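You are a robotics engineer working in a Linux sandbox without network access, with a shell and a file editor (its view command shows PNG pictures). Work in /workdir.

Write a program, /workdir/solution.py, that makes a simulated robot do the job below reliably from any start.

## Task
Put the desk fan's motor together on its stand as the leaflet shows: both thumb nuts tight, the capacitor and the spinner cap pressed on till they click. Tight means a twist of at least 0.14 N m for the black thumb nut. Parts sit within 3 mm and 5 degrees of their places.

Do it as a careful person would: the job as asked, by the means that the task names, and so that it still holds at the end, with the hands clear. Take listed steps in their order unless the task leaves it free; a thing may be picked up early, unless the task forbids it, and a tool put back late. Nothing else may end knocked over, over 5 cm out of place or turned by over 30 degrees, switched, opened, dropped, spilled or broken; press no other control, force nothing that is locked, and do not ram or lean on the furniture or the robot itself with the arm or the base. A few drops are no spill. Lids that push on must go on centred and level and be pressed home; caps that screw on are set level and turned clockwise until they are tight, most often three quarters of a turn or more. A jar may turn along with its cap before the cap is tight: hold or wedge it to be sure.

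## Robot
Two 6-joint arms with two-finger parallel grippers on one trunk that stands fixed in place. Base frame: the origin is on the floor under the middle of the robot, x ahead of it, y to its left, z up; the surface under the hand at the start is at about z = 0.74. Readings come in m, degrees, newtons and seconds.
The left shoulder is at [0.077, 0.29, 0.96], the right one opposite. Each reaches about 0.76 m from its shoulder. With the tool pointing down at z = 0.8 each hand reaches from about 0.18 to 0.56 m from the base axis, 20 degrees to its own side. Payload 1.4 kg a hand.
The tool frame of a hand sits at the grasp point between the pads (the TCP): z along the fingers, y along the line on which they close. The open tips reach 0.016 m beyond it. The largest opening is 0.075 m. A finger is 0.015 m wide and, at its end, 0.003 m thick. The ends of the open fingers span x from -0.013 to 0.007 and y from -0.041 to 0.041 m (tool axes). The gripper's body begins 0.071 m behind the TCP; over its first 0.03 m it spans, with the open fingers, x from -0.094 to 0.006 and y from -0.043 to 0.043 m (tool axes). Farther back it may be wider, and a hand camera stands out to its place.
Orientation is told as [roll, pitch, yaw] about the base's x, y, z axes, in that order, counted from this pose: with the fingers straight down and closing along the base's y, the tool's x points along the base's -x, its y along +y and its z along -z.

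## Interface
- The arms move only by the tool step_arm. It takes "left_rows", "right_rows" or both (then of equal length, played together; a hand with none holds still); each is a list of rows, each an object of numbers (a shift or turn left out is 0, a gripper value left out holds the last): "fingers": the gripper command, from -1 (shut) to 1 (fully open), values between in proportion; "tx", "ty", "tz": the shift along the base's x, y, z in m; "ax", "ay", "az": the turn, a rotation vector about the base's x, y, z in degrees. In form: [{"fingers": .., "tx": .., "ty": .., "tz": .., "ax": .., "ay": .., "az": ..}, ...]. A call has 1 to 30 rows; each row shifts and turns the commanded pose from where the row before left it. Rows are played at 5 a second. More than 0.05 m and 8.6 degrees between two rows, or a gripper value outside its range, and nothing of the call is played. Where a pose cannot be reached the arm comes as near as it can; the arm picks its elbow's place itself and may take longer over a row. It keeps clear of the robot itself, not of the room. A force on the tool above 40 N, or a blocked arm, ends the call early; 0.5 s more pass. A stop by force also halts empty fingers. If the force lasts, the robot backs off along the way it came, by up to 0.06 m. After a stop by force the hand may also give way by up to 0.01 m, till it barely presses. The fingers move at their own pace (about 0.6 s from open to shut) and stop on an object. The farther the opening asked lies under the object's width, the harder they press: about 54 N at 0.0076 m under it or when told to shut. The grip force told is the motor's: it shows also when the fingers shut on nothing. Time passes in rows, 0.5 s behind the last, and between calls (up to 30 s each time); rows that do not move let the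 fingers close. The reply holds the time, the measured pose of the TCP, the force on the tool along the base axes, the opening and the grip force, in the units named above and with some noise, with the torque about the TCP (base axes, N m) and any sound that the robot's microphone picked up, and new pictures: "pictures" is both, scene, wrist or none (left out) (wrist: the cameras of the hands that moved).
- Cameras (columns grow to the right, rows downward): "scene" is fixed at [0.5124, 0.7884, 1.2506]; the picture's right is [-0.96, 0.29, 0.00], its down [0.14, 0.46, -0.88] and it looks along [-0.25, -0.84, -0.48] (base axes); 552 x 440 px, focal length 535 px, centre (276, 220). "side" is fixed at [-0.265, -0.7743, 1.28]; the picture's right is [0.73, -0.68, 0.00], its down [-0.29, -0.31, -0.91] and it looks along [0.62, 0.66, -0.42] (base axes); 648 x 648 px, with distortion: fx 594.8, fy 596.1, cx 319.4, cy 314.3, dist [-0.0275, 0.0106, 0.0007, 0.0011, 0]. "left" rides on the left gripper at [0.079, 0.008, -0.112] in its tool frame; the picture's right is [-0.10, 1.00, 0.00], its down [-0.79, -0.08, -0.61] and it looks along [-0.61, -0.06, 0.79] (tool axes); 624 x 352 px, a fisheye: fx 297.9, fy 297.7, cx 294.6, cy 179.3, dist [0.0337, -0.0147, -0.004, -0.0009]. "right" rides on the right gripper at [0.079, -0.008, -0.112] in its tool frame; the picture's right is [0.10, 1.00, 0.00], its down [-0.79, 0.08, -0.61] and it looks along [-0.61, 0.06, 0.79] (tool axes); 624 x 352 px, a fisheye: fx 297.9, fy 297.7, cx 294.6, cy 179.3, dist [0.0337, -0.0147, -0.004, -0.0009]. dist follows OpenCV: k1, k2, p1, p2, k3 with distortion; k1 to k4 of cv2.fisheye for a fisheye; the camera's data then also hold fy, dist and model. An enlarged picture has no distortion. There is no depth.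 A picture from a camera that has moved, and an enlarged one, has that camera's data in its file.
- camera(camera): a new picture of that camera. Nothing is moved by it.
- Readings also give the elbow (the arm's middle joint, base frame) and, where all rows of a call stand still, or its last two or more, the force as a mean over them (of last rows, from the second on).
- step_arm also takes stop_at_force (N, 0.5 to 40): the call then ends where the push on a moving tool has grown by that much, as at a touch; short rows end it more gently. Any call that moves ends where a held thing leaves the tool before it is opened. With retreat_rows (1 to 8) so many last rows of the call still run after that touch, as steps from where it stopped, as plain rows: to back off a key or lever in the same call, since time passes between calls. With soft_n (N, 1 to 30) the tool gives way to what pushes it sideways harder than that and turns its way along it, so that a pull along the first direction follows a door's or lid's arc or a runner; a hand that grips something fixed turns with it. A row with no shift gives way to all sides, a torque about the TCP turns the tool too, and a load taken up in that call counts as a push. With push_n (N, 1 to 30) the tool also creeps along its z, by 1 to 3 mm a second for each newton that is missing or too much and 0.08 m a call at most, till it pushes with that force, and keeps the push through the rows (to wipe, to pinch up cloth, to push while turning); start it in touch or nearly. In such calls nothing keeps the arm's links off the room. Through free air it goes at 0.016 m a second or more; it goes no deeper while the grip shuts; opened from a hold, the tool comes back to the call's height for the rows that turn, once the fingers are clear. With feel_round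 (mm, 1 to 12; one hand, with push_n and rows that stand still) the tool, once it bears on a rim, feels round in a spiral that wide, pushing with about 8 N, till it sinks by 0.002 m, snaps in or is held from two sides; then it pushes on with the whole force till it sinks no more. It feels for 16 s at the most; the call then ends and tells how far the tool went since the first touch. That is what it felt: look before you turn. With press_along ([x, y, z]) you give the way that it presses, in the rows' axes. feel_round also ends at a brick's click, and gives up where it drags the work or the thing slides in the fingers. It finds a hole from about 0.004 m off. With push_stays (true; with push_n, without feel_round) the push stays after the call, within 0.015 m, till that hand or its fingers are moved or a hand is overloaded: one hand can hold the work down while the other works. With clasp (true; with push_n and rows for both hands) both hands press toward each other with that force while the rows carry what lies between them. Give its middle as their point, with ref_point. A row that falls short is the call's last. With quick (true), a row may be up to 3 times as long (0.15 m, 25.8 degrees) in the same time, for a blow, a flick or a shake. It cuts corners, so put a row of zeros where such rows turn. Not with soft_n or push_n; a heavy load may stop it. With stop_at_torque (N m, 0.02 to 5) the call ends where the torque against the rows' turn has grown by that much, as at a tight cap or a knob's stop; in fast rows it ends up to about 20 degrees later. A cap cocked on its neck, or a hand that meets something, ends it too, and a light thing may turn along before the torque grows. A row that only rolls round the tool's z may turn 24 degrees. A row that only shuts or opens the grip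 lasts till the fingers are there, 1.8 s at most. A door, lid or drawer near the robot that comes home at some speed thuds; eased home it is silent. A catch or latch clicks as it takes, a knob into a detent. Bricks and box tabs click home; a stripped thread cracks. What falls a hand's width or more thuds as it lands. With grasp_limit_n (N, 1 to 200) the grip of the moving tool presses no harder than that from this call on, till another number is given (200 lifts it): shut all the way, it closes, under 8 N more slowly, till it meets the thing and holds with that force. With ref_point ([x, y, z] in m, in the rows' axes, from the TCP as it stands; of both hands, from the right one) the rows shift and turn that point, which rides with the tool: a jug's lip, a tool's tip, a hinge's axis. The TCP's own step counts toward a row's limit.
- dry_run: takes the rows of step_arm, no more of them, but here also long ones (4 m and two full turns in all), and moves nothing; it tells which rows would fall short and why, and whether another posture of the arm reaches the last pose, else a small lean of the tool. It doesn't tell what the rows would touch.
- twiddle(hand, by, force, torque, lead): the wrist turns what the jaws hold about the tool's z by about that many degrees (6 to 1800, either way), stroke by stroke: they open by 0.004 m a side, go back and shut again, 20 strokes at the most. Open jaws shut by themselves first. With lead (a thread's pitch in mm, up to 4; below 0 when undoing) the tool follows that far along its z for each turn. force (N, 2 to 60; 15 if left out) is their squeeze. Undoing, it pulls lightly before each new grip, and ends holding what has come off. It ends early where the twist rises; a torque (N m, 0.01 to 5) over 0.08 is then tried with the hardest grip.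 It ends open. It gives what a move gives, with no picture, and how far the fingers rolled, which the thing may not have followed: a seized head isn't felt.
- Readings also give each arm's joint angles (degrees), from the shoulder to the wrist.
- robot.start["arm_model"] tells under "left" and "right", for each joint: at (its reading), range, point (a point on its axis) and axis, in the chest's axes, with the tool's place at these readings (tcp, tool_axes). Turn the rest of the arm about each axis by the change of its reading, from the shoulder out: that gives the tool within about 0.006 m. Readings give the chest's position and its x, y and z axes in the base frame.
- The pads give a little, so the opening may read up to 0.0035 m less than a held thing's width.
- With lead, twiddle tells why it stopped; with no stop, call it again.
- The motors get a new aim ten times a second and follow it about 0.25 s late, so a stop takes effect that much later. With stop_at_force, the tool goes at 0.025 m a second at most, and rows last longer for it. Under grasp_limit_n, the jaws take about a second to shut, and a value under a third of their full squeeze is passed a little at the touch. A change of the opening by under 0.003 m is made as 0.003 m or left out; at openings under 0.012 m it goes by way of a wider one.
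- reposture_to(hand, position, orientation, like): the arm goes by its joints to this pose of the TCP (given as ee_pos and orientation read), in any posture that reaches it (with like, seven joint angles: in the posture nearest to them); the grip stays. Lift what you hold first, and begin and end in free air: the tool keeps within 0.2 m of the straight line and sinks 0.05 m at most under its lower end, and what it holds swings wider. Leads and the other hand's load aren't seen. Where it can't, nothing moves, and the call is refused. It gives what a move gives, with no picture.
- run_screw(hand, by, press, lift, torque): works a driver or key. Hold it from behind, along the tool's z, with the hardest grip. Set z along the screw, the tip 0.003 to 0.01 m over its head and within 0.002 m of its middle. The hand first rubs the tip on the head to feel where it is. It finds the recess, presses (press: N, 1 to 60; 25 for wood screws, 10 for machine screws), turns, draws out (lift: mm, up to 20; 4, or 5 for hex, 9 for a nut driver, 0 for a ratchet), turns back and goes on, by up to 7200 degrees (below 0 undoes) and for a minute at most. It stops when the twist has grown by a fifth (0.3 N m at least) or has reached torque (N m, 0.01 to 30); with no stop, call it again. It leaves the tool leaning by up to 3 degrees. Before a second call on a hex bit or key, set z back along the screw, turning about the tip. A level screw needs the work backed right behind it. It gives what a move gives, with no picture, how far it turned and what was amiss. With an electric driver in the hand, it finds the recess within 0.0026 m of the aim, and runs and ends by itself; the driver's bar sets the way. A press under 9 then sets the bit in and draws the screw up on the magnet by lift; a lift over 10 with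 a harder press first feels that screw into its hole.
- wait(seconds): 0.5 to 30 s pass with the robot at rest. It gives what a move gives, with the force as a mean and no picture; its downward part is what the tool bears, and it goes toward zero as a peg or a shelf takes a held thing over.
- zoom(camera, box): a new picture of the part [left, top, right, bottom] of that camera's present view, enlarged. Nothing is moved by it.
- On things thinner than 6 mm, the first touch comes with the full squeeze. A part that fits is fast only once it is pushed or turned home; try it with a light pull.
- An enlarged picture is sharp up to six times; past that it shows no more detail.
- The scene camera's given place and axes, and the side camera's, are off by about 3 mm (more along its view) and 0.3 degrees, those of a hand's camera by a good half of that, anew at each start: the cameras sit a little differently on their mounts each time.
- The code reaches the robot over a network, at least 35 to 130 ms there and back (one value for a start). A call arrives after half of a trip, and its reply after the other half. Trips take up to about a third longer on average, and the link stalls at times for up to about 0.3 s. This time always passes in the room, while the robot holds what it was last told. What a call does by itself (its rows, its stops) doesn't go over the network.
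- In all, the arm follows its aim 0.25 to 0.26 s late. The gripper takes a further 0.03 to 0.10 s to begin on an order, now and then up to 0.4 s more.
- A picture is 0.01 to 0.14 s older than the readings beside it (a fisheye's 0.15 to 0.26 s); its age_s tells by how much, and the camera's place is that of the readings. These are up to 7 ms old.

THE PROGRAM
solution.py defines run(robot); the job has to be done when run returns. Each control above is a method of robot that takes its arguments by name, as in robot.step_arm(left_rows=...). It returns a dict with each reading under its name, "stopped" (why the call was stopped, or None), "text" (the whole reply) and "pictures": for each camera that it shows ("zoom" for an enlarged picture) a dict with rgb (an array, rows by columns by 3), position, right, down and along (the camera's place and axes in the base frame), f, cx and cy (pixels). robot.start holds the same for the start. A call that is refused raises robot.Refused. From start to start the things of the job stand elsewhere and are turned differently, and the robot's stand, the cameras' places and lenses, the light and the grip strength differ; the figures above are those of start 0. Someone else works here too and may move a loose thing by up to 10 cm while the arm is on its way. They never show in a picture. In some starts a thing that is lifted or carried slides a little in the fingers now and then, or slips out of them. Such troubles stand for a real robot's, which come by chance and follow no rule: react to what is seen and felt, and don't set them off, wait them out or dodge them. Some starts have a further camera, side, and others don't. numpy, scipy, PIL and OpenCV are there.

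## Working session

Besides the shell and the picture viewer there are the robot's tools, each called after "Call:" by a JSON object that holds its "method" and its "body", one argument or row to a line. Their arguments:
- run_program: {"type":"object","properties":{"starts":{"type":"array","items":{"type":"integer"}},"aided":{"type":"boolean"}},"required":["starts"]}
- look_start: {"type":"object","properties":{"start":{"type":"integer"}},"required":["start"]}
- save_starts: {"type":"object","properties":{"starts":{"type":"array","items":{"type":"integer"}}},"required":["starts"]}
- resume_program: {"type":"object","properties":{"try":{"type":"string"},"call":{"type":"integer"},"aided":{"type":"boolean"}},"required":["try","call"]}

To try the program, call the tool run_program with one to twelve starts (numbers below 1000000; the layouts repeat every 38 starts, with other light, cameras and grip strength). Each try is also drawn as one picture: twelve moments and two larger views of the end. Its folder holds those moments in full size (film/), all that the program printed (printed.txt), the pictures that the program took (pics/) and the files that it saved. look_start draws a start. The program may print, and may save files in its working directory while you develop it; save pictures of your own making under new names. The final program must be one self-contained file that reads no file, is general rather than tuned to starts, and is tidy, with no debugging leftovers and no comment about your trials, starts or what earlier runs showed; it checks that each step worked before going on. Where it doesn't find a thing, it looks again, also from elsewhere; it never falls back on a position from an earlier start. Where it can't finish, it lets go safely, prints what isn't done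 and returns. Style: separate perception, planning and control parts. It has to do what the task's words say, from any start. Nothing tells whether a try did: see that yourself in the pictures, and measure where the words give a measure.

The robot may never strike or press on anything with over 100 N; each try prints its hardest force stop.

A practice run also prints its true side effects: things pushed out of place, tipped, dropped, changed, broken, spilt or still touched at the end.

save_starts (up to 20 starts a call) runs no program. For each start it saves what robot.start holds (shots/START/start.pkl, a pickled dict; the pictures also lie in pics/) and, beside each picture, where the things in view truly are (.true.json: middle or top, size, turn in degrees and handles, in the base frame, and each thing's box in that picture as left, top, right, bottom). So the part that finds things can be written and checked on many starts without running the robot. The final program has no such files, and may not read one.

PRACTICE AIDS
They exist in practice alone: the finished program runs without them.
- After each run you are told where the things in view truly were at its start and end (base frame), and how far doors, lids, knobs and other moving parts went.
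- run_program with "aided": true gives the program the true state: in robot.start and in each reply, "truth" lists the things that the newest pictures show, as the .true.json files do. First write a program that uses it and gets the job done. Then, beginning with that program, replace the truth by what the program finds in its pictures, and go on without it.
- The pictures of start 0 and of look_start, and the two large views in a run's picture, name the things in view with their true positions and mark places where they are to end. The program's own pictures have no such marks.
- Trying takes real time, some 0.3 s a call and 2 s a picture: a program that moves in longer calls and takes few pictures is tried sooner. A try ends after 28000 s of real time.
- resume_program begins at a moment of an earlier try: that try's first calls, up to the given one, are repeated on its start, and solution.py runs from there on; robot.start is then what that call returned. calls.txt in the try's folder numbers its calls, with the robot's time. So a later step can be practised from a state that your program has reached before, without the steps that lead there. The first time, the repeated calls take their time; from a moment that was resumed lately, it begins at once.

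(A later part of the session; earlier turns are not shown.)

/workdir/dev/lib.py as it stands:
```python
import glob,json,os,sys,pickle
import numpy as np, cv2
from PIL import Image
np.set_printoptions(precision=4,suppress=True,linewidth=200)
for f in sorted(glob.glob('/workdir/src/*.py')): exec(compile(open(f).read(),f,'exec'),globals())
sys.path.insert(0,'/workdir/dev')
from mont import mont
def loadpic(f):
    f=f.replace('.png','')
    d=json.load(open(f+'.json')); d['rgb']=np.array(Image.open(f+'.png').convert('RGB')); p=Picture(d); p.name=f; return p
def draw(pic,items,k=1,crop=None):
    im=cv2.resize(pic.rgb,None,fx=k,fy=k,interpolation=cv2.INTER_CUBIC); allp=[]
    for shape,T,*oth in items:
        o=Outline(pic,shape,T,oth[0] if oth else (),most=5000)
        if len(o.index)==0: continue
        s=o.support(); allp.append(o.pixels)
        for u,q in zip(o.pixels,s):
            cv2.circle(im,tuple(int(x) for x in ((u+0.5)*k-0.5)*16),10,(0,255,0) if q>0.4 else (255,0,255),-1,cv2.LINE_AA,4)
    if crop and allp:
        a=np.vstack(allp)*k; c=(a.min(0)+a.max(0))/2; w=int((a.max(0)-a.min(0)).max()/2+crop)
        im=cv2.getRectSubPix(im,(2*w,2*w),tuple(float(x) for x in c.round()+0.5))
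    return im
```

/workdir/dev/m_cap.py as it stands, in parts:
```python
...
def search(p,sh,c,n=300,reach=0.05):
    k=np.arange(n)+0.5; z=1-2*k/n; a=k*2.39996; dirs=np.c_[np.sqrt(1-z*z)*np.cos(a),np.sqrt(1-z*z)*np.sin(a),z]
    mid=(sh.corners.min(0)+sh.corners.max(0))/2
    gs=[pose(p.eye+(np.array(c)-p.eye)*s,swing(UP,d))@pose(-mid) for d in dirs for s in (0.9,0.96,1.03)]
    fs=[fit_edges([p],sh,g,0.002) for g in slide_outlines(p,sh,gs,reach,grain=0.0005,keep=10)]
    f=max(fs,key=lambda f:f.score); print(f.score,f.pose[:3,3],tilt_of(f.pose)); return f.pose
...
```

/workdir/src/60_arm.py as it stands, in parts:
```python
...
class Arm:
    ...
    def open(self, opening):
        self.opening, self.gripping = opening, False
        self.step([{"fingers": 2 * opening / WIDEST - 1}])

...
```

```bash
cd /workdir && cat src/70_job.py; sed -n 160,172p src/35_world.py
```

```text
# ======================================================================================
# The job
# ======================================================================================

class Search:
    """Finds things with the hand cameras and makes out how they lie."""

    def __init__(self, crew, eyes):
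        self.crew, self.eyes, self.world = crew, eyes, eyes.world

    def everywhere(self, first):
        """Points all over the workplace, the nearest to the first one first."""
        xs, ys = (np.linspace(low + 0.07, high - 0.07, count) for (low, high), count in zip(self.world.workplace.T, (2, 5)))
        return sorted((np.array((x, y, TABLE)) for x in xs for y in ys), key=lambda point: np.linalg.norm(point - first))

    def sweep(self, things, points, distance):
        """Looks for the missing ones of these things toward each point, and from nearer wherever one may be."""
        queue, tried, sights = [(None, point) for point in points], [], []
        while queue and any(thing.missing for thing in things):
            sought, point = queue.pop(0)
            if sought is None or sought.missing:
                del sights[:-1]
                hand = self.crew.gaze(point, 0.75 * distance if sought else distance, sights)
                for thing, hint in self.eyes.scan(hand, things) if hand else []:
                    if len(tried) < 3 * len(things) and all(np.linalg.norm(hint - other) > 0.03 for other in tried):
                        tried.append(hint)
                        queue.insert(len(tried) + 1, (thing, hint))

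    def survey(self):
        """Finds the stand, the boards and all the parts."""
        world = self.world
        for hand in world.hands:
            self.eyes.scan(hand, world.landmarks)
        self.sweep(world.landmarks, self.everywhere(world.workplace.mean(0).tolist() + [TABLE]), 0.36)
        if any(thing.missing for thing in world.landmarks):
            raise Setback("the stand or a board is not to be found")
        world.mark_out()
        for part in world.parts:
            part.missing = True
        for board in world.boards[::-1]:
            parts = [part for part in world.parts if (part.kind.widths[0] > 30 * MM) == (board.kind is LARGE_BOARD)]
            self.sweep(parts, [board.centre + (x, 0, 0) for x in (0.06, -0.06)], 0.3)
        self.sweep(world.parts, self.everywhere(world.boards[0].centre), 0.28)
        missing = [part.kind.name for part in world.parts if part.missing]
        if missing:
            raise Setback("not to be found: " + ", ".join(missing))
        rotor, = world.of_kind(ROTOR)
        if tilt_of(rotor.pose) < 10:
            world.fixtures.append((SOCKET, pose((*rotor.pose[:2, 3], BOARD_TOP))))
        world.keep_out = []

    def find(self, thing):
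        """Looks for a missing thing, first where it was last."""
        last = np.r_[thing.centre[:2], TABLE]
        self.sweep([thing], [last, last] + self.everywhere(last), 0.28)
        if thing.missing:
            raise Setback(f"the {thing.kind.name} is not to be found")

    def inspect(self, thing):
        """Looks at a part from near by, till a view bears out the one before and its top is told from its foot."""
        sights, top_known = [], thing.kind is not CAPACITOR
        for _ in range(6):
            if thing.missing:
                self.find(thing)
            axis = thing.pose[:3, 2]
            hand = self.crew.gaze(thing.centre, 0.2, sights, *(([axis, -axis], None) if top_known else ([], axis)))
            if hand is None:
                break
            agreed, picture = self.eyes.review(hand, thing)
            if thing.kind is CAPACITOR:
                top_known = not thing.missing and (self.eyes.read_label(picture, thing) or (agreed and top_known))
            self.eyes.scan(hand, [thing])
            if agreed and top_known:
                return self.world.rest_flat(thing)
        raise Setback(f"the {thing.kind.name} cannot be made out")

    def confirm(self, hand, thing):
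        """Measures a part on the stand, from where the hand is or else from elsewhere; tells whether it showed."""
        sights = []
        while hand:
            self.eyes.watch_stand(hand)
            if self.eyes.measure(hand, thing):
                return True
            hand = len(sights) < 2 and self.crew.gaze(thing.centre, 0.2, sights)
        return False


class Step:
    """A step of the leaflet: the part, how it goes on, how far short of its seat it is brought, and its guide."""

    def __init__(self, kind, way=Seating, short=0, guide=None, seat=0):
        self.kind, self.way, self.short, self.guide, self.seat = kind, way, short * MM, guide, kind.seats[seat]


STEPS = (Step(BUSH), Step(STATOR), Step(ROTOR), Step(COLLAR, short=6, guide=ROTOR), Step(SHELL, guide=ROTOR),
         Step(NUT, short=5), Step(NUT, short=5, seat=1), Step(CAPACITOR, Clipping), Step(BLADE, guide=ROTOR),
         Step(CAP, Snapping, short=4, guide=BLADE))


class Job:
    def __init__(self, robot):
        self.world = World(robot.start)
        self.eyes, self.planner = Eyes(robot, self.world), Planner(self.world)
        self.crew = Crew(robot, self.planner)
        self.search = Search(self.crew, self.eyes)
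        self.troubles, self.trouble = (Setback, robot.Refused, np.linalg.LinAlgError), None
        for hand in self.world.hands:
            self.eyes.calibrate(self.eyes.adopt(hand, robot.start["pictures"][hand.side]))

    # ---- handling

    def take(self, hand, thing, grasp, newtons):
        """Closes the fingers on a thing, after a last look from just over it."""
        arm, hold = self.crew.use(hand), inverse(thing.pose) @ grasp.pose
        arm.travel(drawn_out(grasp.pose, APPROACH), grasp.opening)
        for _ in range(3):
            before = thing.pose @ hold
            if self.eyes.measure(hand, thing) is False:
                thing.missing = thing is self.world.stand
                raise Setback(f"the {thing.kind.name} is not where it was")
            self.world.rest_flat(thing)
            change = twist_between(before, thing.pose @ hold)
            if np.linalg.norm(change[:3]) < 4 * MM and np.linalg.norm(change[3:]) < np.radians(3):
                break
            arm.glide(drawn_out(thing.pose @ hold, APPROACH))
        arm.glide(drawn_out(thing.pose @ hold, 0.6 * APPROACH))
        thing.tried.append(thing.pose @ hold)
        arm.glide(thing.pose @ hold, 6 * MM, push=0.0)
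        if not arm.settle(thing.pose @ hold, 0.8 * MM):
            raise Blocked("something is in the way")
        arm.shut(newtons)
        if not grasp.width - 5 * MM < hand.gap < grasp.width + 5 * MM:
            raise Setback(f"the fingers have missed the {thing.kind.name}")
        pad, across = carry(hand.pose, PAD), hand.pose[:3, 1]
        T = turned_about(thing.pose, pad, swing(thing.pose[:3, :3] @ hold[:3, 1], across))
        T = shifted(T, across * ((pad - carry(T, thing.kind.middle * UP)) @ across))
        T = min(T @ thing.kind.alike, key=lambda way: np.linalg.norm((way - grasp.place)[:3, :3]))
        self.world.place(thing, hand, T, doubt_of((1.0 * MM, 0.5 * MM, 0.8 * MM), (1.5, 2.5), 1.5, hand.pose[:3, :3]))
        hand.load, hand.width, thing.tried = thing, grasp.width, []
        return arm

    def let_go(self, arm, opening):
        """Opens the fingers on a load that is borne by something else."""
        thing = arm.hand.load
        arm.relax()
        T = thing.pose
        arm.open(opening)
        arm.hand.load = None
        if thing is self.world.stand:
            self.world.place_flat(thing, T, 2 * MM, 1.5)
        else:
            self.world.place(thing, ROOM, T, doubt_of(2 * MM, 5))

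    def put_down(self, arm, *ways):
        """Sets the part in the hand down on a free spot, in the first of these ways that is in reach."""
        hand, thing = arm.hand, arm.hand.load
        for how, drop in itertools.product((*ways, "as it is"), (0.0, 2 * MM, 4 * MM)):
            goal = self.planner.set_down(hand, thing, how, drop)
            release = goal and self.planner.release(hand, hand.width, goal)
            if release:
                break
        else:
            raise Setback(f"there is no place for the {thing.kind.name}")
        self.crew.use(hand).travel(raised(release.pose, APPROACH))
        self.eyes.scan(hand)
        arm.glide(raised(release.pose, 6 * MM), 6 * MM)
        arm.glide(raised(release.pose, -MM), 3 * MM, push=0.7)
        self.let_go(arm, release.opening)
        arm.rise()
        if how == "on its foot":
            thing.local = turned_about(thing.pose, thing.centre, swing(thing.pose[:3, 2], UP))

    def fetch(self, thing, step):
        """Takes a part up in such a way that it can go on, if need be after setting it down anew; gives the arm."""
        purposes = ["seat", "on its foot", "seat at a slant", "on its side", "as it is"]
        for _ in range(5):
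            move = self.planner.next_move(thing, step.seat, step.short, purposes)
            if move is None:
                break
            hand, grasp, purpose = move
            arm = self.take(hand, thing, grasp, 50)
            arm.rise()
            if purpose != "as it is":
                self.eyes.watch_load(hand)
            if purpose in LEANS:
                return arm
            self.put_down(arm, purpose, "on its foot")
            self.search.inspect(thing)
            if purpose == "on its foot":
                purposes[1:3] = "seat at a slant", "on its foot"
        raise Setback(f"there is no way to grip the {thing.kind.name}")

    def insert(self, arm, step):
        """Puts the part in the hand on, lets go and looks whether it sits."""
        world, hand, thing = self.world, arm.hand, arm.hand.load
        release = self.planner.release(hand, hand.width, self.planner.seat(thing, step.seat, 54, step.short))
        if release is None:
            raise Unsure(f"the {thing.kind.name} cannot go on as it is held")
        placed = raised(inverse(world.stand.pose) @ release.place, -step.short)
        guide = step.guide and world.of_kind(step.guide)[0]
        if not step.way(self.crew.use(hand), self.eyes, placed, step.short, guide).run():
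            raise Unsure(f"the {thing.kind.name} does not go on")
        self.let_go(arm, release.opening)
        rest = raised(placed, Screwing.START * (thing.kind is NUT))
        world.place(thing, world.stand, world.stand.pose @ rest, doubt_of((0.7 * MM, 0.7 * MM, 1.5 * MM), 1.5))
        arm.rise()
        if not (self.search.confirm(hand, thing) and world.sits(thing, step.seat)):
            raise Setback(f"the {thing.kind.name} does not sit right")

    def screw(self, nut, seat):
        strokes = [(*self.planner.stroke(hand, nut, seat, Screwing.OPENING), hand) for hand in self.world.hands]
        _, first, degrees, hand = min(strokes, key=lambda stroke: stroke[0] + 2 * (self.crew.arm_of(stroke[3]) in self.crew.parked))
        if first is None:
            raise Setback("the thumb nut is out of reach")
        arm = self.crew.use(hand)
        tight = Screwing(arm, self.eyes, nut, seat, first, degrees).run()
        arm.rise()
        self.world.loosen(nut, doubt_of(0.5 * MM, 0.5))
        if not (tight and self.search.confirm(hand, nut) and (nut.local - seat)[2, 3] < 1.5 * MM):
            raise Setback("the thumb nut is not tight")

    # ---- steps

    def slide_stand(self):
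        """Slides the stand to where both hands can work on it, unless it stands there."""
        stand = self.world.stand
        for _ in range(2):
            goal = self.planner.sites()
            plans = [(self.planner.transfer(hand, stand, goal), hand) for hand in self.world.hands if goal]
            plans = [(*plan, hand) for plan, hand in plans if plan]
            if not plans:
                return
            _, grasp, release, hand = min(plans, key=lambda plan: plan[0])
            arm = self.take(hand, stand, grasp, 200)
            try:
                arm.haul(release.pose)
            finally:
                self.let_go(arm, grasp.opening)
            arm.rise()
            self.eyes.watch_stand(hand)

    def mount(self, thing, step):
        """Does what is left of a step."""
        world, arm = self.world, self.crew.arm_of(thing.parent)
        if arm is None:
            self.search.inspect(thing)
            if world.sits(thing, step.seat):
                world.place(thing, world.stand, thing.pose, doubt_of(0.5 * MM, 1))
            else:
                arm = self.fetch(thing, step)
        if arm:
            self.insert(arm, step)
        if thing.kind is NUT:
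            self.screw(thing, step.seat)
        thing.fitted = True

    def recover(self):
        """After a setback: frees the hands, puts down what cannot stay in them and finds the stand if it has moved."""
        for arm in self.crew.arms:
            hand, load = arm.hand, arm.hand.load
            if load and hand.gap < hand.width - 5 * MM:
                hand.load = None
                self.world.place(load, ROOM, raised(load.pose, TABLE - lowest(load.shape, load.pose)), doubt_of(0.03, 20))
                load.missing = True
            if arm.gripping and not hand.load:
                arm.relax()
                arm.open(arm.opening)
            if arm not in self.crew.parked:
                arm.rise(APPROACH / 2)
            if hand.load and isinstance(self.trouble, Unsure):
                self.put_down(arm, "on its foot", "on its side")
        if self.world.stand.found and self.world.stand.missing:
            self.search.find(self.world.stand)

    def persist(self, tries, action, *arguments):
        """Tells whether the action has worked out within so many tries."""
        for _ in range(tries):
            try:
                if self.trouble:
                    self.recover()
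                self.trouble = None
                action(*arguments)
                return True
            except self.troubles as trouble:
                self.trouble = trouble
                print("Setback:", trouble)
        return False

    def withdraw(self):
        for arm in self.crew.arms:
            if arm.hand.load:
                self.put_down(arm, "on its foot", "on its side")
        for arm in self.crew.arms:
            self.crew.park(arm)

    def run(self):
        if self.persist(3, self.search.survey):
            self.persist(3, self.slide_stand)
            for thing, step in zip(self.world.parts, STEPS):
                if not self.persist(10, self.mount, thing, step):
                    break
        self.persist(3, self.withdraw)
        left = [part.kind.name for part in self.world.parts if not part.fitted]
        print("Not done: " + ", ".join(left) if left else "The motor is put together.")


def run(robot):
    Job(robot).run()
        return slopes @ self.covariance @ slopes.T

    def forget_play(self, hand):
        """The farther an arm has moved since its last picture, the less is known of the play in it."""
        kept = np.exp(-0.03 - np.abs(hand.q - hand.q_when_seen).sum() / np.radians(50))
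        play = np.arange(STATES)[hand.states][TrueArm.PLAY]
        hand.model.errors[TrueArm.PLAY] *= kept
        self.covariance[play, :] *= kept
        self.covariance[:, play] *= kept
        self.covariance[play, play] += (1 - kept ** 2) * TrueArm.PLAY_SIZE ** 2
        hand.q_when_seen = hand.q

    def observe(self, thing, observer, T, information):
```

```bash
cd /workdir && cat dev/harness.py dev/full.py; cat dev/attempts.py; ls runs | tail -20; nproc
```

```text
# ---------------- development harness ----------------
import os, pickle, time, traceback, sys
np.set_printoptions(precision=2, suppress=True, linewidth=220)
SC = np.r_[[1000] * 3, [57.3] * 3]
NAMES = {STAND: 'blue motor stand', SMALL_BOARD: 'small fan parts board', LARGE_BOARD: 'large fan parts board', BUSH: 'bronze bush', STATOR: 'wound stator', ROTOR: 'rotor with its shaft', COLLAR: 'red fibre collar', SHELL: 'front motor shell', NUT: 'black thumb nut', CAPACITOR: 'yellow run capacitor', BLADE: 'teal fan blade', CAP: 'white spinner cap'}
class Dev:
    n = 0; pics = 0; log = None; t0 = time.time(); truth = []; sim = 0; depth = 0; job = None; known = {}
def say(*a):
    if Dev.log is None: Dev.log = open('dev.txt', 'w')
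    print('[%d %.0f]' % (Dev.n, Dev.sim), *a, file=Dev.log, flush=True)
class Logged:
    def __init__(s, robot): s._r = robot; s.start = robot.start; s.Refused = robot.Refused; Dev.truth = robot.start.get('truth', [])
    def __getattr__(s, name):
        def call(**kw):
            Dev.n += 1
            rep = getattr(s._r, name)(**kw)
            if rep.get('truth'):
                Dev.truth = rep['truth']
                for nm in {t['name'] for t in Dev.truth}: Dev.known[nm] = [t for t in Dev.truth if t['name'] == nm]
            if 'time_s' in rep:
                Dev.sim = rep['time_s']
                h = 'left' if 'left_rows' in kw or kw.get('hand') == 'left' else 'right'
                std = ('time_s', 'left_', 'right_', 'chest', 'left joints', 'right joints', 'truth')
                ex = [l[:260] for l in rep['text'].split('\n') if l and not l.startswith(std)]
                rows = kw.get(h + '_rows', [])
                say('  ', name[:4], h[0], len(rows), {k: v for k, v in kw.items() if 'rows' not in k} or '', np.round(np.array(rep[h + '_ee_pos']) * 1000, 1), 'F', rep[h + '_force'], 'M', rep[h + '_moment'], 'g %.1f' % (rep[h + '_finger_gap'] * 1000), rep['stopped'] or '', ex or '')
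            return rep
        return call
def overlay(pic, shape, T, others, name):
    im = pic.rgb.copy(); o = Outline(pic, shape, T, others, most=1500)
    if len(o.index):
        for u, q in zip(o.pixels, o.support()):
            cv2.circle(im, tuple(int(x) for x in u * 16), 9, (0, 255, 0) if q > 0.4 else (255, 0, 255), -1, cv2.LINE_AA, 4)
    Dev.pics += 1; os.makedirs('ov', exist_ok=True)
    cv2.putText(im, '%d %s' % (Dev.n, name), (4, 18), 0, 0.6, (255, 255, 0), 2)
    cv2.imwrite('ov/%04d_%04d.jpg' % (Dev.n, Dev.pics), im[..., ::-1], [cv2.IMWRITE_JPEG_QUALITY, 80])
def hook(cls, name):
    def deco(g):
        f = getattr(cls, name); setattr(cls, name, lambda self, *a, **k: g(f, self, *a, **k))
    return deco
def short(x):
    if isinstance(x, Thing): return x.kind.name
    if isinstance(x, Hand): return x.side
    if isinstance(x, Arm): return x.hand.side
    if isinstance(x, Reach): return 'Reach(steep %.0f w %.0f open %.0f at %s)' % (steepness(x.pose), x.width * 1000, x.opening * 1000, x.pose[:3, 3] * 1000)
    if isinstance(x, (list, tuple)): return '(' + ' '.join(map(short, x[:6])) + ')'
    if isinstance(x, np.ndarray): return str(x * 1000) if x.ndim == 1 else 'T%s' % (x[..., :3, 3].reshape(-1)[:3] * 1000)
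    if isinstance(x, (float, np.floating)): return '%.3g' % x
    return str(x) if isinstance(x, (int, str, bool, np.bool_, type(None))) else type(x).__name__
def trace(cls, *names):
    for name in names:
        @hook(cls, name)
        def _(f, self, *a, name=name, **k):
            t = time.process_time(); say('>' + name, *map(short, a)); r = f(self, *a, **k); say('<' + name, short(r), 'cpu %.1f' % (time.process_time() - t)); return r
def keep_case(eyes, picture, thing, fit):
    os.makedirs('cases', exist_ok=True); kinds = [k.shape for k in KINDS]
    d = dict(jpg=cv2.imencode('.png', picture.rgb)[1], pose=picture.pose, focal=picture.focal, centre=picture.centre, fisheye=picture.fisheye, dist=picture.dist, kind=KINDS.index(thing.kind), T=thing.pose, fit=fit.pose, score=fit.score,
             doubt=eyes.world.doubt(thing, picture.hand), others=[(kinds.index(s), T) for s, T in eyes.world.around(thing, thing.pose)], hands=[(h.gap, h.pose, h is picture.hand) for h in eyes.world.hands], held=thing.parent is picture.hand)
    pickle.dump(d, open('cases/%04d_%04d.pkl' % (Dev.n, Dev.pics), 'wb'))
@hook(Eyes, 'match')
def _(f, self, picture, thing):
    t = time.process_time(); fit = f(self, picture, thing)
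    if fit.score < 0.75 and thing.kind.seats or fit.score < 0.5: keep_case(self, picture, thing, fit)
    D = self.world.doubt(thing, picture.hand); W = sober(fit, thing, picture.eye); y = twist_between(thing.pose, fit.pose); chi = y @ np.linalg.solve(W @ D + np.eye(6), W @ y)
    say('match', thing.kind.name, 'score %.2f share %.2f' % (fit.score, fit.share), 'inn', twist_between(thing.pose, fit.pose) * SC, 'sd', np.sqrt(np.diag(self.world.doubt(thing, picture.hand))) * SC, 'chi %.0f t %.1f' % (chi, time.process_time() - t))
    if fit.score < 0.62 or thing.kind.seats: overlay(picture, thing.shape, fit.pose, self.world.around(thing, thing.pose), '%s %.2f' % (thing.kind.name, fit.score))
    return fit
@hook(Eyes, 'identify')
def _(f, self, picture, thing, *a):
    t = time.process_time(); fit = f(self, picture, thing, *a)
    say('identify', thing.kind.name, 'score %.2f share %.2f tilt %.0f' % (fit.score, fit.share, tilt_of(fit.pose)), carry(fit.pose, thing.kind.middle) * 1000, 't %.1f' % (time.process_time() - t))
    overlay(picture, thing.shape, fit.pose, self.world.around(thing, fit.pose), 'id %s %.2f' % (thing.kind.name, fit.score))
    return fit
@hook(Eyes, 'take_up')
def _(f, self, picture, thing, fit):
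    f(self, picture, thing, fit); say('FOUND', thing.kind.name, carry(thing.pose, thing.shape.centre) * 1000, 'tilt %.0f' % tilt_of(thing.pose), truth_of(thing.kind))
@hook(Colours, 'sightings')
def _(f, self, evidence, kind, *a):
    r = f(self, evidence, kind, *a); say('sightings', kind.name, [('%.2f' % s, (T[:2, 3] * 1000).round().tolist()) for s, T in r if s > 0.2]); return r
@hook(Arm, 'glide')
def _(f, self, T, *a, **k):
    e0 = twist_between(self.hand.pose, T); f(self, T, *a, **k)
    say('     glide', e0[:3] * 1000, '->', twist_between(T, self.hand.pose) * SC, 'lag', np.degrees(self.aim - self.hand.q), k.get('push', ''))
def tell(s, tag):
    T = inverse(s.stand.pose @ s.placed) @ s.thing.pose
    say('OFFSET', s.thing.kind.name, tag, (inverse(s.stand.pose) @ s.thing.pose - s.placed)[:3, 3] * 1000, 'mouth %.0f tilt %.2f spin %.2f' % (s.mouth * 1000, tilt_of(T), heading(T[:3, 0])), 'goal', (s.goal(s.height()) - s.hand.pose)[:2, 3] * 1000)
for c_, n_ in ((Seating, 'look'), (Seating, 'stir'), (Seating, 'sink'), (Snapping, 'press'), (Clipping, 'enter')):
    @hook(c_, n_)
    def _(f, self, *a, name=n_):
        if name != 'look': tell(self, 'before ' + name)
        r = f(self, *a); tell(self, 'after %s %s %s' % (name, r, a if name == 'stir' else '')); return r
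@hook(Screwing, 'look')
def _(f, self):
    r = f(self); say('NUT height %.2f' % (self.height() * 1000), r, truth_of(NUT)); return r
@hook(World, 'sits')
def _(f, self, thing, seat):
    r = f(self, thing, seat); say('SITS', thing.kind.name, r, (carry(inverse(self.stand.pose), thing.centre) - carry(seat, thing.kind.middle)) * 1000, 'tilt %.1f' % tilt_of(thing.pose), truth_of(thing.kind)); return r
def truth_of(kind): return ['TRUE %s yaw %s tilt %s z %s' % (t['centre'], t.get('yaw'), t.get('tilt'), t.get('foot_top_z')) for t in Dev.known.get(NAMES[kind], [])]
trace(Search, 'survey', 'find', 'inspect', 'confirm'); trace(Crew, 'gaze'); trace(Planner, 'next_move', 'release', 'sites', 'stroke'); trace(Screwing, 'tighten', 'run')
trace(Job, 'take', 'put_down', 'insert', 'slide_stand', 'withdraw'); trace(Eyes, 'read_label'); trace(Arm, 'rise', 'haul')
@hook(Job, 'recover')
def _(f, self):
    say('RECOVER', repr(self.trouble), ' < '.join(x.name for x in traceback.extract_tb(self.trouble.__traceback__)[::-1] if x.name not in ('_', '<lambda>'))); return f(self)
@hook(Job, 'mount')
def _(f, self, thing, step):
    k = self.world.parts.index(thing)
    if not os.path.exists('ck_%d.pkl' % k): snapshot(self, k)
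    say('MOUNT', k, thing.kind.name); f(self, thing, step); say('DONE', k, thing.kind.name)
FIX = [ROBOT_SHELF, LEAFLET, CLOTH, SOCKET]
def snapshot(job, name):
    w = job.world; items = [ROOM] + w.hands + w.things
    d = dict(n=Dev.n, P=w.covariance, parked=[a in job.crew.parked for a in job.crew.arms], fixtures=[(FIX.index(s), T) for s, T in w.fixtures], workplace=w.workplace,
             start={k: v for k, v in Dev.start.items()},
             hands=[dict(errors=h.model.errors, trail=h.model.trail, mount=h.mount, q=h.q, gap=h.gap, qs=h.q_when_seen, load=h.load and items.index(h.load), width=h.width, arm={k: v for k, v in vars(a).items() if k not in ('robot', 'hand', 'planner')}) for h, a in zip(w.hands, job.crew.arms)],
             things=[(items.index(t.parent), t.local, t.missing, t.fitted) for t in w.things])
    pickle.dump(d, open('ck_%s.pkl' % name, 'wb')); say('CHECKPOINT', name, 'call', Dev.n)
def begin(robot, ck=None):
    robot = Logged(robot)
    if ck is None:
        Dev.start = robot.start; return Job(robot)
    d = pickle.load(open(ck, 'rb')); Dev.start = robot.start = d['start']; Dev.n = d['n']; job = Job(robot); w = job.world; items = [ROOM] + w.hands + w.things
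    w.covariance = d['P']; job.crew.parked = {a for a, p in zip(job.crew.arms, d['parked']) if p}; w.workplace = d['workplace']; w.keep_out = []
    w.fixtures = [(FIX[k], T) for k, T in d['fixtures']]
    for h, a, x in zip(w.hands, job.crew.arms, d['hands']):
        h.model.errors, h.model.trail, h.mount, h.q, h.gap, h.q_when_seen, h.width = x['errors'], x['trail'], x['mount'], x['q'], x['gap'], x['qs'], x['width']
        vars(a).update(x['arm']); h.load = x['load'] and items[x['load']]
    for t, (p, local, missing, fitted) in zip(w.things, d['things']): t.parent, t.local, t.missing, t.fitted = items[p], local, missing, fitted
    return job
def go_on(job, last=9):
    for thing, step in list(zip(job.world.parts, STEPS))[:last + 1]:
        if not thing.fitted and not job.persist(10, job.mount, thing, step): break
    job.persist(3, job.withdraw); print('left', [p.kind.name for p in job.world.parts if not p.fitted])
def guarded(body):
    def run(robot):
        try: body(robot)
        except Exception: say(traceback.format_exc()); print(traceback.format_exc()[-900:])
        print('calls', Dev.n, 'sim', Dev.sim, 'real %.0f cpu %.0f' % (time.time() - Dev.t0, time.process_time()))
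    return run
@guarded
def run(robot):
    begin(robot).run()
import re,glob,sys,collections
for f in sorted(glob.glob('/workdir/runs/%s_start*/dev.txt'%sys.argv[1]),key=lambda f:int(f.split('start')[1].split('/')[0])):
    out=[]; cur=None; sim=0
    for l in open(f):
        m=re.match(r'\[(\d+) (\d+)\]',l); sim=int(m[2]) if m else sim
        m=re.search(r'MOUNT (\d) (.*)',l)
        if m and (not out or out[-1][0]!=m[1]): out.append([m[1],m[2].split()[-1][:4]+':'])
        if not out: continue
        if '>take' in l: out[-1][1]+='t'
        if '>insert' in l: out[-1][1]+='i'; seen=False
        if 'match stand' in l: seen=True
        if 'OFFSET' in l:
            if 'after look' in l: out[-1][1]+='' if seen else 'B'; seen=False
            if 'after stir' in l: out[-1][1]+='s'
            if 'after sink False' in l or 'after enter False' in l: out[-1][1]+='x'
        if 'RECOVER' in l: out[-1][1]+='!'
    print(f.split('/')[-2][4:].ljust(9),sim,' '.join(o[1] for o in out))
037_start20
037_start22
037_start23
037_start28
037_start34
037_start37
037_start4
037_start8
038_start380
038_start381
038_start382
038_start383
038_start387
038_start388
038_start389
038_start391
038_start403
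038_start408
038_start409
038_start416
2
```

```bash
cd /workdir && python3 dev/attempts.py 038 2>&1 | cut -c1-260 | head -70
```

```text
start380  1273 bush:tis stat:tis roto:ti coll:ttis shel:ti!i!is nut:ti nut:ti capa:ti blad:tis! cap:tiBss
start381  1464 bush:tissxss stat:tiss roto:ti coll:ttis shel:tis nut:tiss nut:ti capa:tiB blad:tis cap:ttti
start382  1143 bush:tissxs stat:tis roto:tis coll:ti shel:t!tis nut:ti nut:ti capa:tti blad:tiss cap:ti
start383  1415 bush:tisssxss stat:tis roto:ti coll:tissssxs shel:tis nut:ti nut:ti capa:tti blad:ti cap:ti!tis
start387  1370 bush:ti stat:tissxss roto:ti coll:ti shel:tissxss nut:ti nut:ti capa:ttti blad:tis cap:ti
start388  1452 bush:tis stat:tiss roto:ti coll:tis shel:tiss nut:ttis nut:tissx capa:ttti blad:tis cap:tti
start389  1368 bush:ti stat:tiss roto:tis coll:tis shel:tissxsssx nut:ti nut:ti capa:ttix blad:tis cap:ti
start391  1263 bush:tis stat:ti roto:ti coll:tis shel:tisss nut:tis nut:ti capa:tti blad:tis cap:ti
start403  1189 bush:tis stat:tis roto:ti coll:ti shel:tis nut:ti nut:tis capa:ttix blad:ti cap:ti
start408  1698 bush:tissxssxs stat:ti roto:ti coll:tti shel:tissxss nut:ti nut:tiss capa:tttixBxBxxBxB blad:ti cap:ti
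start409  1370 bush:tis stat:tis roto:ti coll:tti shel:tiss nut:ti nut:ti! capa:tti!iBssxx!iB blad:tis! cap:tiB
start416  1330 bush:tis stat:tis roto:ti coll:t!tis shel:ti nut:tis nut:ti capa:ti blad:tis cap:ti
```

```bash
cd /workdir && awk '/MOUNT 7/,/DONE 7/' runs/038_start408/dev.txt | grep -E "OFFSET|match|>insert|>take|RECOVER|SITS|snap|<release" | cut -c1-210 | tail -48
```

```text
[865 1455] >insert left Step
[865 1455] <release Reach(steep 0 w 36 open 42 at [415.95 -47.43 782.86]) cpu 0.1
[867 1462] match capacitor score 0.87 share 0.92 inn [-0.05  0.01 -0.51  1.1  -0.45 -0.27] sd [0.61 0.6  0.78 1.13 1.11 0.41] chi 2 t 0.3
[868 1462] match stand score 0.87 share 0.12 inn [1.09 0.83 0.45 0.31 0.12 0.35] sd [0.84 0.9  0.58 0.16 0.15 0.23] chi 10 t 0.4
[869 1462] match stand score 0.82 share 0.13 inn [ 1.4   1.33  0.98 -0.03  0.08  0.5 ] sd [5.11 5.12 0.58 0.16 0.15 4.01] chi 4 t 2.5
[869 1462] OFFSET capacitor after look None  [ 7.34 -3.87 10.27] mouth 7 tilt 1.85 spin -0.74 goal [7.58 3.5 ]
[869 1462] OFFSET capacitor before enter [ 7.34 -3.87 10.27] mouth 7 tilt 1.85 spin -0.74 goal [7.58 3.5 ]
[875 1476] OFFSET capacitor before press [ 2.42 -3.22  4.86] mouth 7 tilt 0.54 spin -0.25 goal [ 3.73 -0.47]
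[883 1486] OFFSET capacitor after press False  [ 2.34 -4.48  5.38] mouth 7 tilt 0.56 spin -0.56 goal [ 4.57 -1.4 ]
[883 1486] OFFSET capacitor after enter False  [ 2.34 -4.48  5.38] mouth 7 tilt 0.56 spin -0.56 goal [ 4.57 -1.4 ]
[885 1487] match capacitor score 0.83 share 0.85 inn [-0.23  0.07 -0.12  0.57  0.51 -0.32] sd [0.6  0.62 0.75 1.14 1.08 0.38] chi 3 t 0.6
[887 1487] match small board score 0.80 share 0.12 inn [ 1.01 -0.78 -0.55  0.07 -0.28  0.15] sd [0.82 0.8  0.6  0.14 0.12 0.14] chi 6 t 0.1
[887 1487] match large board score 0.82 share 0.62 inn [ 0.25  0.65 -2.6   0.13  0.16  0.28] sd [1.09 0.61 0.72 0.1  0.11 0.16] chi 13 t 0.1
[887 1487] OFFSET capacitor after look None  [ 0.39  2.3  20.08] mouth 7 tilt 0.33 spin 0.13 goal [-1.52  1.99]
[887 1487] OFFSET capacitor before enter [ 0.39  2.3  20.08] mouth 7 tilt 0.33 spin 0.13 goal [-1.52  1.99]
[892 1498] OFFSET capacitor after enter False  [-6.4  -4.26  5.96] mouth 7 tilt 1.19 spin 0.67 goal [-1.38 -6.95]
[894 1499] match capacitor score 0.68 share 0.85 inn [-0.97 -0.43  0.06 -1.22  2.97 -1.07] sd [0.6  0.62 0.75 1.14 1.08 0.38] chi 13 t 1.1
[896 1499] match large board score 0.82 share 0.63 inn [-0.34 -1.75  1.45 -0.23 -0.03  0.04] sd [0.95 0.65 0.7  0.1  0.11 0.14] chi 7 t 0.1
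[896 1499] OFFSET capacitor after look None  [ 1.6  -1.68 15.09] mouth 7 tilt 2.79 spin -0.44 goal [ 1.03 -0.61]
[896 1499] OFFSET capacitor before enter [ 1.6  -1.68 15.09] mouth 7 tilt 2.79 spin -0.44 goal [ 1.03 -0.61]
[901 1509] OFFSET capacitor before press [-6.9   6.15  5.78] mouth 7 tilt 1.69 spin 0.25 goal [-8.42 -1.04]
[909 1520] OFFSET capacitor after press False  [-7.12  7.03  5.73] mouth 7 tilt 2.64 spin -0.05 goal [-8.71 -0.63]
[909 1520] OFFSET capacitor after enter False  [-7.12  7.03  5.73] mouth 7 tilt 2.64 spin -0.05 goal [-8.71 -0.63]
[911 1521] match capacitor score 0.84 share 0.92 inn [ 0.86  0.59  0.12  1.63 -2.25  0.54] sd [0.58 0.62 0.76 1.15 1.08 0.38] chi 5 t 0.3
[912 1521] match stand score 0.84 share 0.16 inn [-1.88 -1.32 -0.48  0.5   0.32 -0.38] sd [0.78 0.81 0.41 0.09 0.1  0.31] chi 24 t 0.4
[912 1521] OFFSET capacitor after look None  [-0.44  1.5  17.4 ] mouth 7 tilt 2.60 spin 0.81 goal [-0.34  1.56]
[912 1521] OFFSET capacitor before enter [-0.44  1.5  17.4 ] mouth 7 tilt 2.60 spin 0.81 goal [-0.34  1.56]
[916 1530] OFFSET capacitor before press [ 5.91 -4.81  5.51] mouth 7 tilt 1.21 spin -0.25 goal [6.95 0.92]
[924 1540] OFFSET capacitor after press False  [ 6.27 -4.81  5.88] mouth 7 tilt 1.01 spin -0.26 goal [7.31 1.08]
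[924 1540] OFFSET capacitor after enter False  [ 6.27 -4.81  5.88] mouth 7 tilt 1.01 spin -0.26 goal [7.31 1.08]
[926 1541] match capacitor score 0.84 share 0.92 inn [ 0.22  0.22  0.25  0.44 -0.43  0.26] sd [0.59 0.62 0.75 1.14 1.08 0.38] chi 1 t 0.4
[928 1541] match large board score 0.82 share 0.63 inn [ 0.72  0.13 -1.   -0.01 -0.12  0.24] sd [0.91 0.7  0.74 0.11 0.11 0.13] chi 2 t 0.1
[928 1541] OFFSET capacitor after look None  [ 2.44  2.32 16.61] mouth 7 tilt 0.43 spin 0.21 goal [0.23 3.46]
[928 1541] OFFSET capacitor before enter [ 2.44  2.32 16.61] mouth 7 tilt 0.43 spin 0.21 goal [0.23 3.46]
[933 1552] OFFSET capacitor before press [-5.45 -3.7   5.58] mouth 7 tilt 1.02 spin 0.57 goal [-1.16 -5.96]
[941 1562] OFFSET capacitor after press False  [-5.06 -4.14  6.25] mouth 7 tilt 1.33 spin 0.10 goal [-0.44 -5.85]
[941 1562] OFFSET capacitor after enter False  [-5.06 -4.14  6.25] mouth 7 tilt 1.33 spin 0.10 goal [-0.44 -5.85]
[943 1563] match capacitor score 0.82 share 0.65 inn [ 0.3   0.28 -0.04  0.95 -1.02 -0.05] sd [0.6  0.61 0.74 1.14 1.09 0.38] chi 1 t 0.4
[945 1563] match large board score 0.81 share 0.64 inn [ 0.26 -1.77  1.83 -0.28 -0.13  0.15] sd [0.83 0.59 0.57 0.09 0.1  0.12] chi 15 t 0.2
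[945 1563] OFFSET capacitor after look None  [ 0.61 -0.81 13.47] mouth 7 tilt 1.29 spin 0.16 goal [1.27 0.48]
[945 1563] OFFSET capacitor before enter [ 0.61 -0.81 13.47] mouth 7 tilt 1.29 spin 0.16 goal [1.27 0.48]
[950 1573] OFFSET capacitor before press [-2.19 -1.6   4.65] mouth 7 tilt 0.72 spin 0.25 goal [-0.62 -2.41]
[953 1577]    step l 3  [418.9 -57.3 783.2] F [-1.3, 1.8, 11.0] M [0.02, -0.1, 0.05] g 34.9  ['heard: snap']
[953 1577] OFFSET capacitor after press True  [-1.18 -4.23 -4.  ] mouth 7 tilt 1.21 spin 0.10 goal [ 1.76 -3.37]
[953 1577] OFFSET capacitor after enter True  [-1.18 -4.23 -4.  ] mouth 7 tilt 1.21 spin 0.10 goal [ 1.76 -3.37]
[957 1580] match stand score 0.89 share 0.16 inn [ 0.32  0.9   0.19  0.39  0.13 -0.04] sd [0.78 0.8  0.41 0.1  0.11 0.3 ] chi 8 t 0.5
[958 1580] match capacitor score 0.95 share 0.59 inn [ 0.32  0.28  0.64 -0.87 -0.75  0.95] sd [0.8  0.8  1.52 1.5  1.5  1.5 ] chi 1 t 1.2
[958 1580] SITS capacitor True [-0.27 -0.21  0.37] tilt 1.0 []
```

```bash
cd /workdir && awk '/MOUNT 7/,/DONE 7/' runs/038_start409/dev.txt | grep -E "OFFSET|match|>insert|>take|RECOVER|SITS|snap|<release|<next" | cut -c1-210 | tail -48
```

```text
[542 1076] match capacitor score 0.97 share 1.00 inn [-2.44  0.67 -1.42  0.56  0.19 -1.55] sd [2.96 2.86 2.3  5.39 5.39 5.4 ] chi 1 t 0.7
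[543 1076] match stand score 0.71 share 0.29 inn [-1.49  1.09 -0.48  0.28  0.04  0.14] sd [0.89 0.74 0.51 0.13 0.15 0.18] chi 5 t 0.3
[543 1076] match small board score 0.94 share 0.67 inn [ 2.53 -0.75  0.29  0.01 -0.2   0.12] sd [0.46 0.44 0.45 0.1  0.1  0.12] chi 34 t 0.1
[543 1076] match large board score 0.84 share 0.29 inn [ 0.3  -0.   -0.31  0.06 -0.03  0.05] sd [0.82 0.35 0.73 0.09 0.08 0.12] chi 0 t 0.1
[543 1076] <next_move (left Reach(steep 5 w 36 open 48 at [420.03 198.77 776.58]) seat) cpu 0.5
[543 1076] >take left capacitor Reach(steep 5 w 36 open 48 at [420.03 198.77 776.58]) 50
[545 1084] match capacitor score 0.97 share 1.00 inn [ 1.19 -0.34  0.77 -0.05 -0.14 -0.02] sd [0.78 0.67 0.49 0.24 0.24 0.32] chi 4 t 0.3
[551 1092] match capacitor score 0.90 share 0.84 inn [ 0.36 -0.05 -0.07 -0.4   0.66 -0.5 ] sd [1.3  0.76 1.   1.77 2.77 1.53] chi 1 t 0.8
[551 1092] >insert left Step
[551 1092] <release Reach(steep 6 w 36 open 42 at [430.21 -18.19 782.15]) cpu 0.0
[553 1101] match capacitor score 0.83 share 0.68 inn [ 0.09 -0.05 -0.09  0.15 -0.19  0.07] sd [0.19 0.85 0.77 1.53 0.42 0.41] chi 0 t 0.3
[554 1101] match stand score 0.78 share 0.09 inn [ 0.36  0.42 -1.33 -0.41  0.36 -0.07] sd [0.86 0.85 0.49 0.15 0.15 0.23] chi 20 t 0.5
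[555 1101] match stand score 0.78 share 0.10 inn [ 0.19  0.51 -0.55  0.15  0.34  0.1 ] sd [5.15 5.07 0.49 0.15 0.15 4.01] chi 4 t 3.0
[555 1101] RECOVER Setback('the stand is not where it was') watch_stand < look < run < insert < mount < persist
[559 1116] match small board score 0.81 share 0.48 inn [ 1.17 -1.14 -0.53 -0.13 -0.2  -0.12] sd [1.18 1.04 0.99 0.16 0.16 0.15] chi 2 t 0.6
[562 1127] match small board score 0.83 share 0.71 inn [ 2.43 -0.23  1.17  0.02 -0.07  0.04] sd [1.16 1.1  1.11 0.16 0.15 0.15] chi 5 t 0.7
[562 1127] match large board score 0.76 share 0.61 inn [-0.16  0.11 -1.21  0.01  0.16 -0.06] sd [0.89 0.43 0.82 0.09 0.1  0.12] chi 2 t 0.1
[563 1127] >insert left Step
[563 1127] <release Reach(steep 6 w 36 open 42 at [429.76 -17.27 782.23]) cpu 0.1
[566 1147] match capacitor score 0.79 share 0.68 inn [ 0.02 -0.07 -0.11  0.06 -0.1   0.04] sd [0.18 0.84 0.75 1.53 0.41 0.4 ] chi 0 t 1.3
[568 1147] match large board score 0.79 share 0.22 inn [ 1.13  0.65 -0.29 -0.11  0.31  0.27] sd [1.19 0.89 1.12 0.15 0.15 0.16] chi 2 t 1.0
[568 1147] OFFSET capacitor after look None  [ 3.21  0.91 21.59] mouth 7 tilt 0.24 spin -0.43 goal [-0.77  3.14]
[568 1147] OFFSET capacitor before enter [ 3.21  0.91 21.59] mouth 7 tilt 0.24 spin -0.43 goal [-0.77  3.14]
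[569 1152] OFFSET capacitor before sink [-0.23  0.16 10.46] mouth 7 tilt 0.03 spin -0.05 goal [-0.15 -0.22]
[570 1153] OFFSET capacitor before stir [-0.75 -0.7   6.75] mouth 7 tilt 0.07 spin -0.05 goal [ 0.65 -0.75]
[571 1160] OFFSET capacitor after stir False (0.0044, 0, 0.9) [-1.08  1.6   7.27] mouth 7 tilt 0.14 spin -0.23 goal [-1.61 -0.98]
[571 1160] OFFSET capacitor before stir [-1.08  1.6   7.27] mouth 7 tilt 0.14 spin -0.23 goal [-1.61 -0.98]
[572 1166] OFFSET capacitor after stir False (0.005, 3, 1.5) [-0.54 -2.16  6.66] mouth 7 tilt 0.47 spin -0.27 goal [ 1.91 -0.57]
[572 1166] OFFSET capacitor after sink False  [-0.54 -2.16  6.66] mouth 7 tilt 0.47 spin -0.27 goal [ 1.91 -0.57]
[572 1166] OFFSET capacitor after enter False  [-0.54 -2.16  6.66] mouth 7 tilt 0.47 spin -0.27 goal [ 1.91 -0.57]
[574 1168] match capacitor score 0.60 share 0.32 inn [-0.24 -1.83 -1.2  -2.53 -0.39  0.17] sd [0.18 0.84 0.74 1.54 0.41 0.4 ] chi 6 t 1.9
[575 1168] match stand score 0.81 share 0.07 inn [ 1.69 -1.22  0.29 -0.35 -0.49 -0.26] sd [0.86 0.76 0.52 0.12 0.13 0.28] chi 14 t 0.7
[576 1168] match stand score 0.85 share 0.08 inn [ 1.74 -0.79  0.43 -0.16  0.42 -0.23] sd [5.15 5.06 0.53 0.12 0.13 4.01] chi 7 t 3.8
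[576 1168] RECOVER Setback('the stand is not where it was') watch_stand < look < run < insert < mount < persist
[580 1186] match small board score 0.83 share 0.55 inn [-1.33 -0.33 -0.77  0.03  0.07  0.31] sd [1.19 1.05 0.99 0.17 0.17 0.15] chi 2 t 0.7
[581 1186] >insert left Step
[581 1186] <release Reach(steep 5 w 36 open 42 at [430.55 -16.88 782.73]) cpu 0.0
[584 1207] match capacitor score 0.79 share 0.69 inn [-0.09  2.8   0.47  8.04  0.66 -0.61] sd [0.2  0.94 0.75 1.96 0.46 0.42] chi 20 t 1.4
[586 1207] match large board score 0.79 share 0.17 inn [-0.5  -0.41  0.15 -0.09  0.13 -0.01] sd [0.98 0.73 0.85 0.13 0.13 0.15] chi 0 t 0.2
[586 1207] OFFSET capacitor after look None  [-1.57  0.36 21.63] mouth 7 tilt 7.83 spin -0.26 goal [-0.57  2.36]
[586 1207] OFFSET capacitor before enter [-1.57  0.36 21.63] mouth 7 tilt 7.83 spin -0.26 goal [-0.57  2.36]
[592 1219] OFFSET capacitor before press [-0.59 -0.68  4.36] mouth 7 tilt 0.43 spin 0.02 goal [ 0.63 -0.39]
[595 1223]    step l 3  [430.9  -2.3 779.9] F [-3.8, 2.3, 11.8] M [0.02, 0.03, 0.03] g 34.9  ['heard: snap']
[595 1223] OFFSET capacitor after press True  [-1.41 -1.81 -1.48] mouth 7 tilt 0.59 spin -0.02 goal [ 1.64 -1.19]
[595 1223] OFFSET capacitor after enter True  [-1.41 -1.81 -1.48] mouth 7 tilt 0.59 spin -0.02 goal [ 1.64 -1.19]
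[599 1227] match stand score 0.68 share 0.15 inn [ 0.43 -1.81  0.16  0.26  0.22 -0.02] sd [1.   0.96 0.54 0.14 0.15 0.3 ] chi 13 t 0.7
[600 1227] match capacitor score 0.93 share 0.24 inn [-0.35  1.59  1.22 -0.73  0.18  0.05] sd [0.81 0.8  1.52 1.5  1.5  1.5 ] chi 4 t 1.0
[600 1227] SITS capacitor True [-1.02 -0.35  0.41] tilt 0.8 []
```

```bash
cd /workdir && python3 - <<'EOF'
import re,glob
rows=[]
for f in sorted(glob.glob('runs/03[678]_start*/dev.txt')):
    pre=None
    for l in open(f):
        m=re.search(r'OFFSET (capacitor|spinner cap) before press \[(.*?)\]',l)
        if m: pre=(m[1],[float(x) for x in m[2].split()])
        m=re.search(r'OFFSET (capacitor|spinner cap) after press (\w+)',l)
        if m and pre: rows.append((pre[0],m[2],round((pre[1][0]**2+pre[1][1]**2)**.5,1),pre[1][2],f.split('/')[1]))
for k in ('capacitor','spinner cap'):
    for ok in ('True','False'):
        print(k,ok,sorted((r[2],r[3]) for r in rows if r[0]==k and r[1]==ok))
EOF
cat dev/t_plan2.py; cat dev/ck.py; ls shots | wc -l
```

```text
capacitor True [(0.1, 5.01), (0.4, 4.4), (0.4, 4.83), (0.4, 5.31), (0.5, 5.11), (0.6, 4.25), (0.7, 4.9), (0.9, 4.36), (0.9, 4.76), (1.1, 4.41), (1.1, 4.61), (1.1, 5.4), (1.1, 5.48), (1.3, 4.6), (1.3, 4.94), (1.6, 4.48), (1.9, 5.2), (2.1, 4.61), (2.4, 4.5), (2.7, 3.95), (2.7, 4.65)]
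capacitor False [(4.0, 4.86), (6.6, 5.58), (7.6, 5.51), (9.2, 5.78)]
spinner cap True [(0.1, 5.36), (0.2, 4.42), (0.2, 4.63), (0.2, 5.24), (0.2, 5.57), (0.4, 1.66), (0.6, 1.22), (0.6, 1.34), (0.6, 3.32), (0.6, 4.48), (0.8, 2.96), (0.9, -0.2), (0.9, 0.98), (0.9, 5.29), (1.0, 0.7), (1.0, 2.51), (1.1, 3.61), (1.2, -0.41), (1.2, 4.42), (1.3, 5.37), (2.4, 0.3)]
spinner cap False []
from t_plan import *
def one(s):
    w=setup(s); P=Planner(w); out='%2d '%s; t0=time.time(); c0=float(P.site_cost(w.stand.pose)); g=P.sites()
    if g:
        r=[P.transfer(h,w.stand,g) for h in w.hands]; r=[x for x in r if x]
        if r:
            c,a,b=min(r,key=lambda x:x[0]); tw=twist_between(w.stand.pose,b.place); out+='drag %.0fmm %.0fd l%.0f '%(np.linalg.norm(tw[:3])*1000,np.degrees(tw[5]),steepness(a.pose)); w.stand.local=b.place
        else: out+='NODRAG '
    out+='site %.0f>%.1f|'%(c0,P.site_cost(w.stand.pose))
    for th,step in zip(w.parts,STEPS):
        if not th.found: out+=' %s?'%th.kind.name[:3]; continue
        out+=' '+th.kind.name.split()[-1][:4]+':'; t0=time.time(); hands=P.hands_for(th.centre)
        for k in range(4):
            r=None
            for tag,how in zip('SUTLA',["seat", "on its foot", "seat at a slant", "on its side","as it is"]):
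                for h in hands:
                    g=P.seat(th,step.seat,LEANS[how],step.short) if how in LEANS else P.set_down(h,th,how); r=g and P.transfer(h,th,g,(0,12,-12,24,-24) if tag=='A' else (0,))
                    if r: break
                if r: break
            if not r: out+='FAIL'; break
            out+='%s%s%.0f'%(tag,'' if h is hands[0] else '*',r[0])
            if tag=='A': out+='[%.0f,%.0f]'%(steepness(r[1].pose),heading(r[1].pose[:3,0]))
            if tag in 'ST': break
            T=r[2].place; T=turned_about(T,carry(T,th.kind.middle),swing(T[:3,2],UP)) if tag=='U' else T; th.local=T
        if time.time()-t0>8: out+='(%.0fs)'%(time.time()-t0)
        w.place(th,w.stand,w.stand.pose@step.seat,doubt_of(.001,1))
        if th.kind is NUT:
            c,first,deg=min((P.stroke(h,th,step.seat,.028) for h in w.hands),key=lambda x:x[0]); out+='a%.0f/%.0f'%(deg,steepness(first)) if np.isfinite(c) else 'aFAIL'
    return out
if __name__=='__main__':
    from multiprocessing import Pool
    for o in Pool(2).imap(one,[int(x) for x in sys.argv[1:]] or range(38)): print(o,flush=True)
from lib import *
exec(open('/workdir/dev/harness.py').read().split("class Logged")[0]); SC = np.r_[[1000] * 3, [57.3] * 3]
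def world_of(ck):
    d = pickle.load(open(ck, 'rb')); w = World(d['start']); items = [ROOM] + w.hands + w.things; FIX = [ROBOT_SHELF, LEAFLET, CLOTH, SOCKET]
    w.covariance = d['P']; w.workplace = d['workplace']; w.keep_out = []; w.fixtures = [(FIX[k], T) for k, T in d['fixtures']]
    for h, x in zip(w.hands, d['hands']):
        h.model.errors, h.model.trail, h.mount, h.q, h.gap, h.q_when_seen, h.width = x['errors'], x['trail'], x['mount'], x['q'], x['gap'], x['qs'], x['width']; h.load = x['load'] and items[x['load']]
    for t, (p, local, missing, fitted) in zip(w.things, d['things']): t.parent, t.local, t.missing, t.fitted = items[p], local, missing, fitted
    return w
38
```

Call:
{"method": "look_start", "body": {
  "start": 21
}}

```text
time_s: 0.0
left_ee_pos: [0.2429, 0.4849, 1.0059]
left_orientation: [0.5, -0.1, 0.1]
left_force: [0.1, 0.2, -0.1]
left_moment: [0.03, 0.01, -0.01]
left_finger_gap: 0.075
left_grasp_force: 0.0
left_joint angles: [-38.9, 4.3, 0.0, 94.2, 81.1, 90.4, -38.9]
left_elbow: [0.0911, 0.3251, 1.2233]
right_ee_pos: [0.264, -0.0689, 0.9837]
right_orientation: [0.2, -0.2, 0.3]
right_force: [-0.2, 0.2, -0.3]
right_moment: [-0.05, -0.03, 0.01]
right_finger_gap: 0.075
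right_grasp_force: 0.1
right_joint angles: [43.0, 14.5, 0.0, 87.4, 77.9, 90.0, 42.7]
right_elbow: [0.1231, -0.2408, 1.2161]
chest position: [0.0, 0.0, 0.9599]
chest axes: [[1.0, 0.0004, 0.0], [-0.0004, 1.0, 0.0], [0.0, 0.0, 1.0]]
pictures: runs/039_start21/pics/000_scene.png, runs/039_start21/pics/000_right.png, runs/039_start21/pics/000_left.png, runs/039_start21/pics/000_side.png
```

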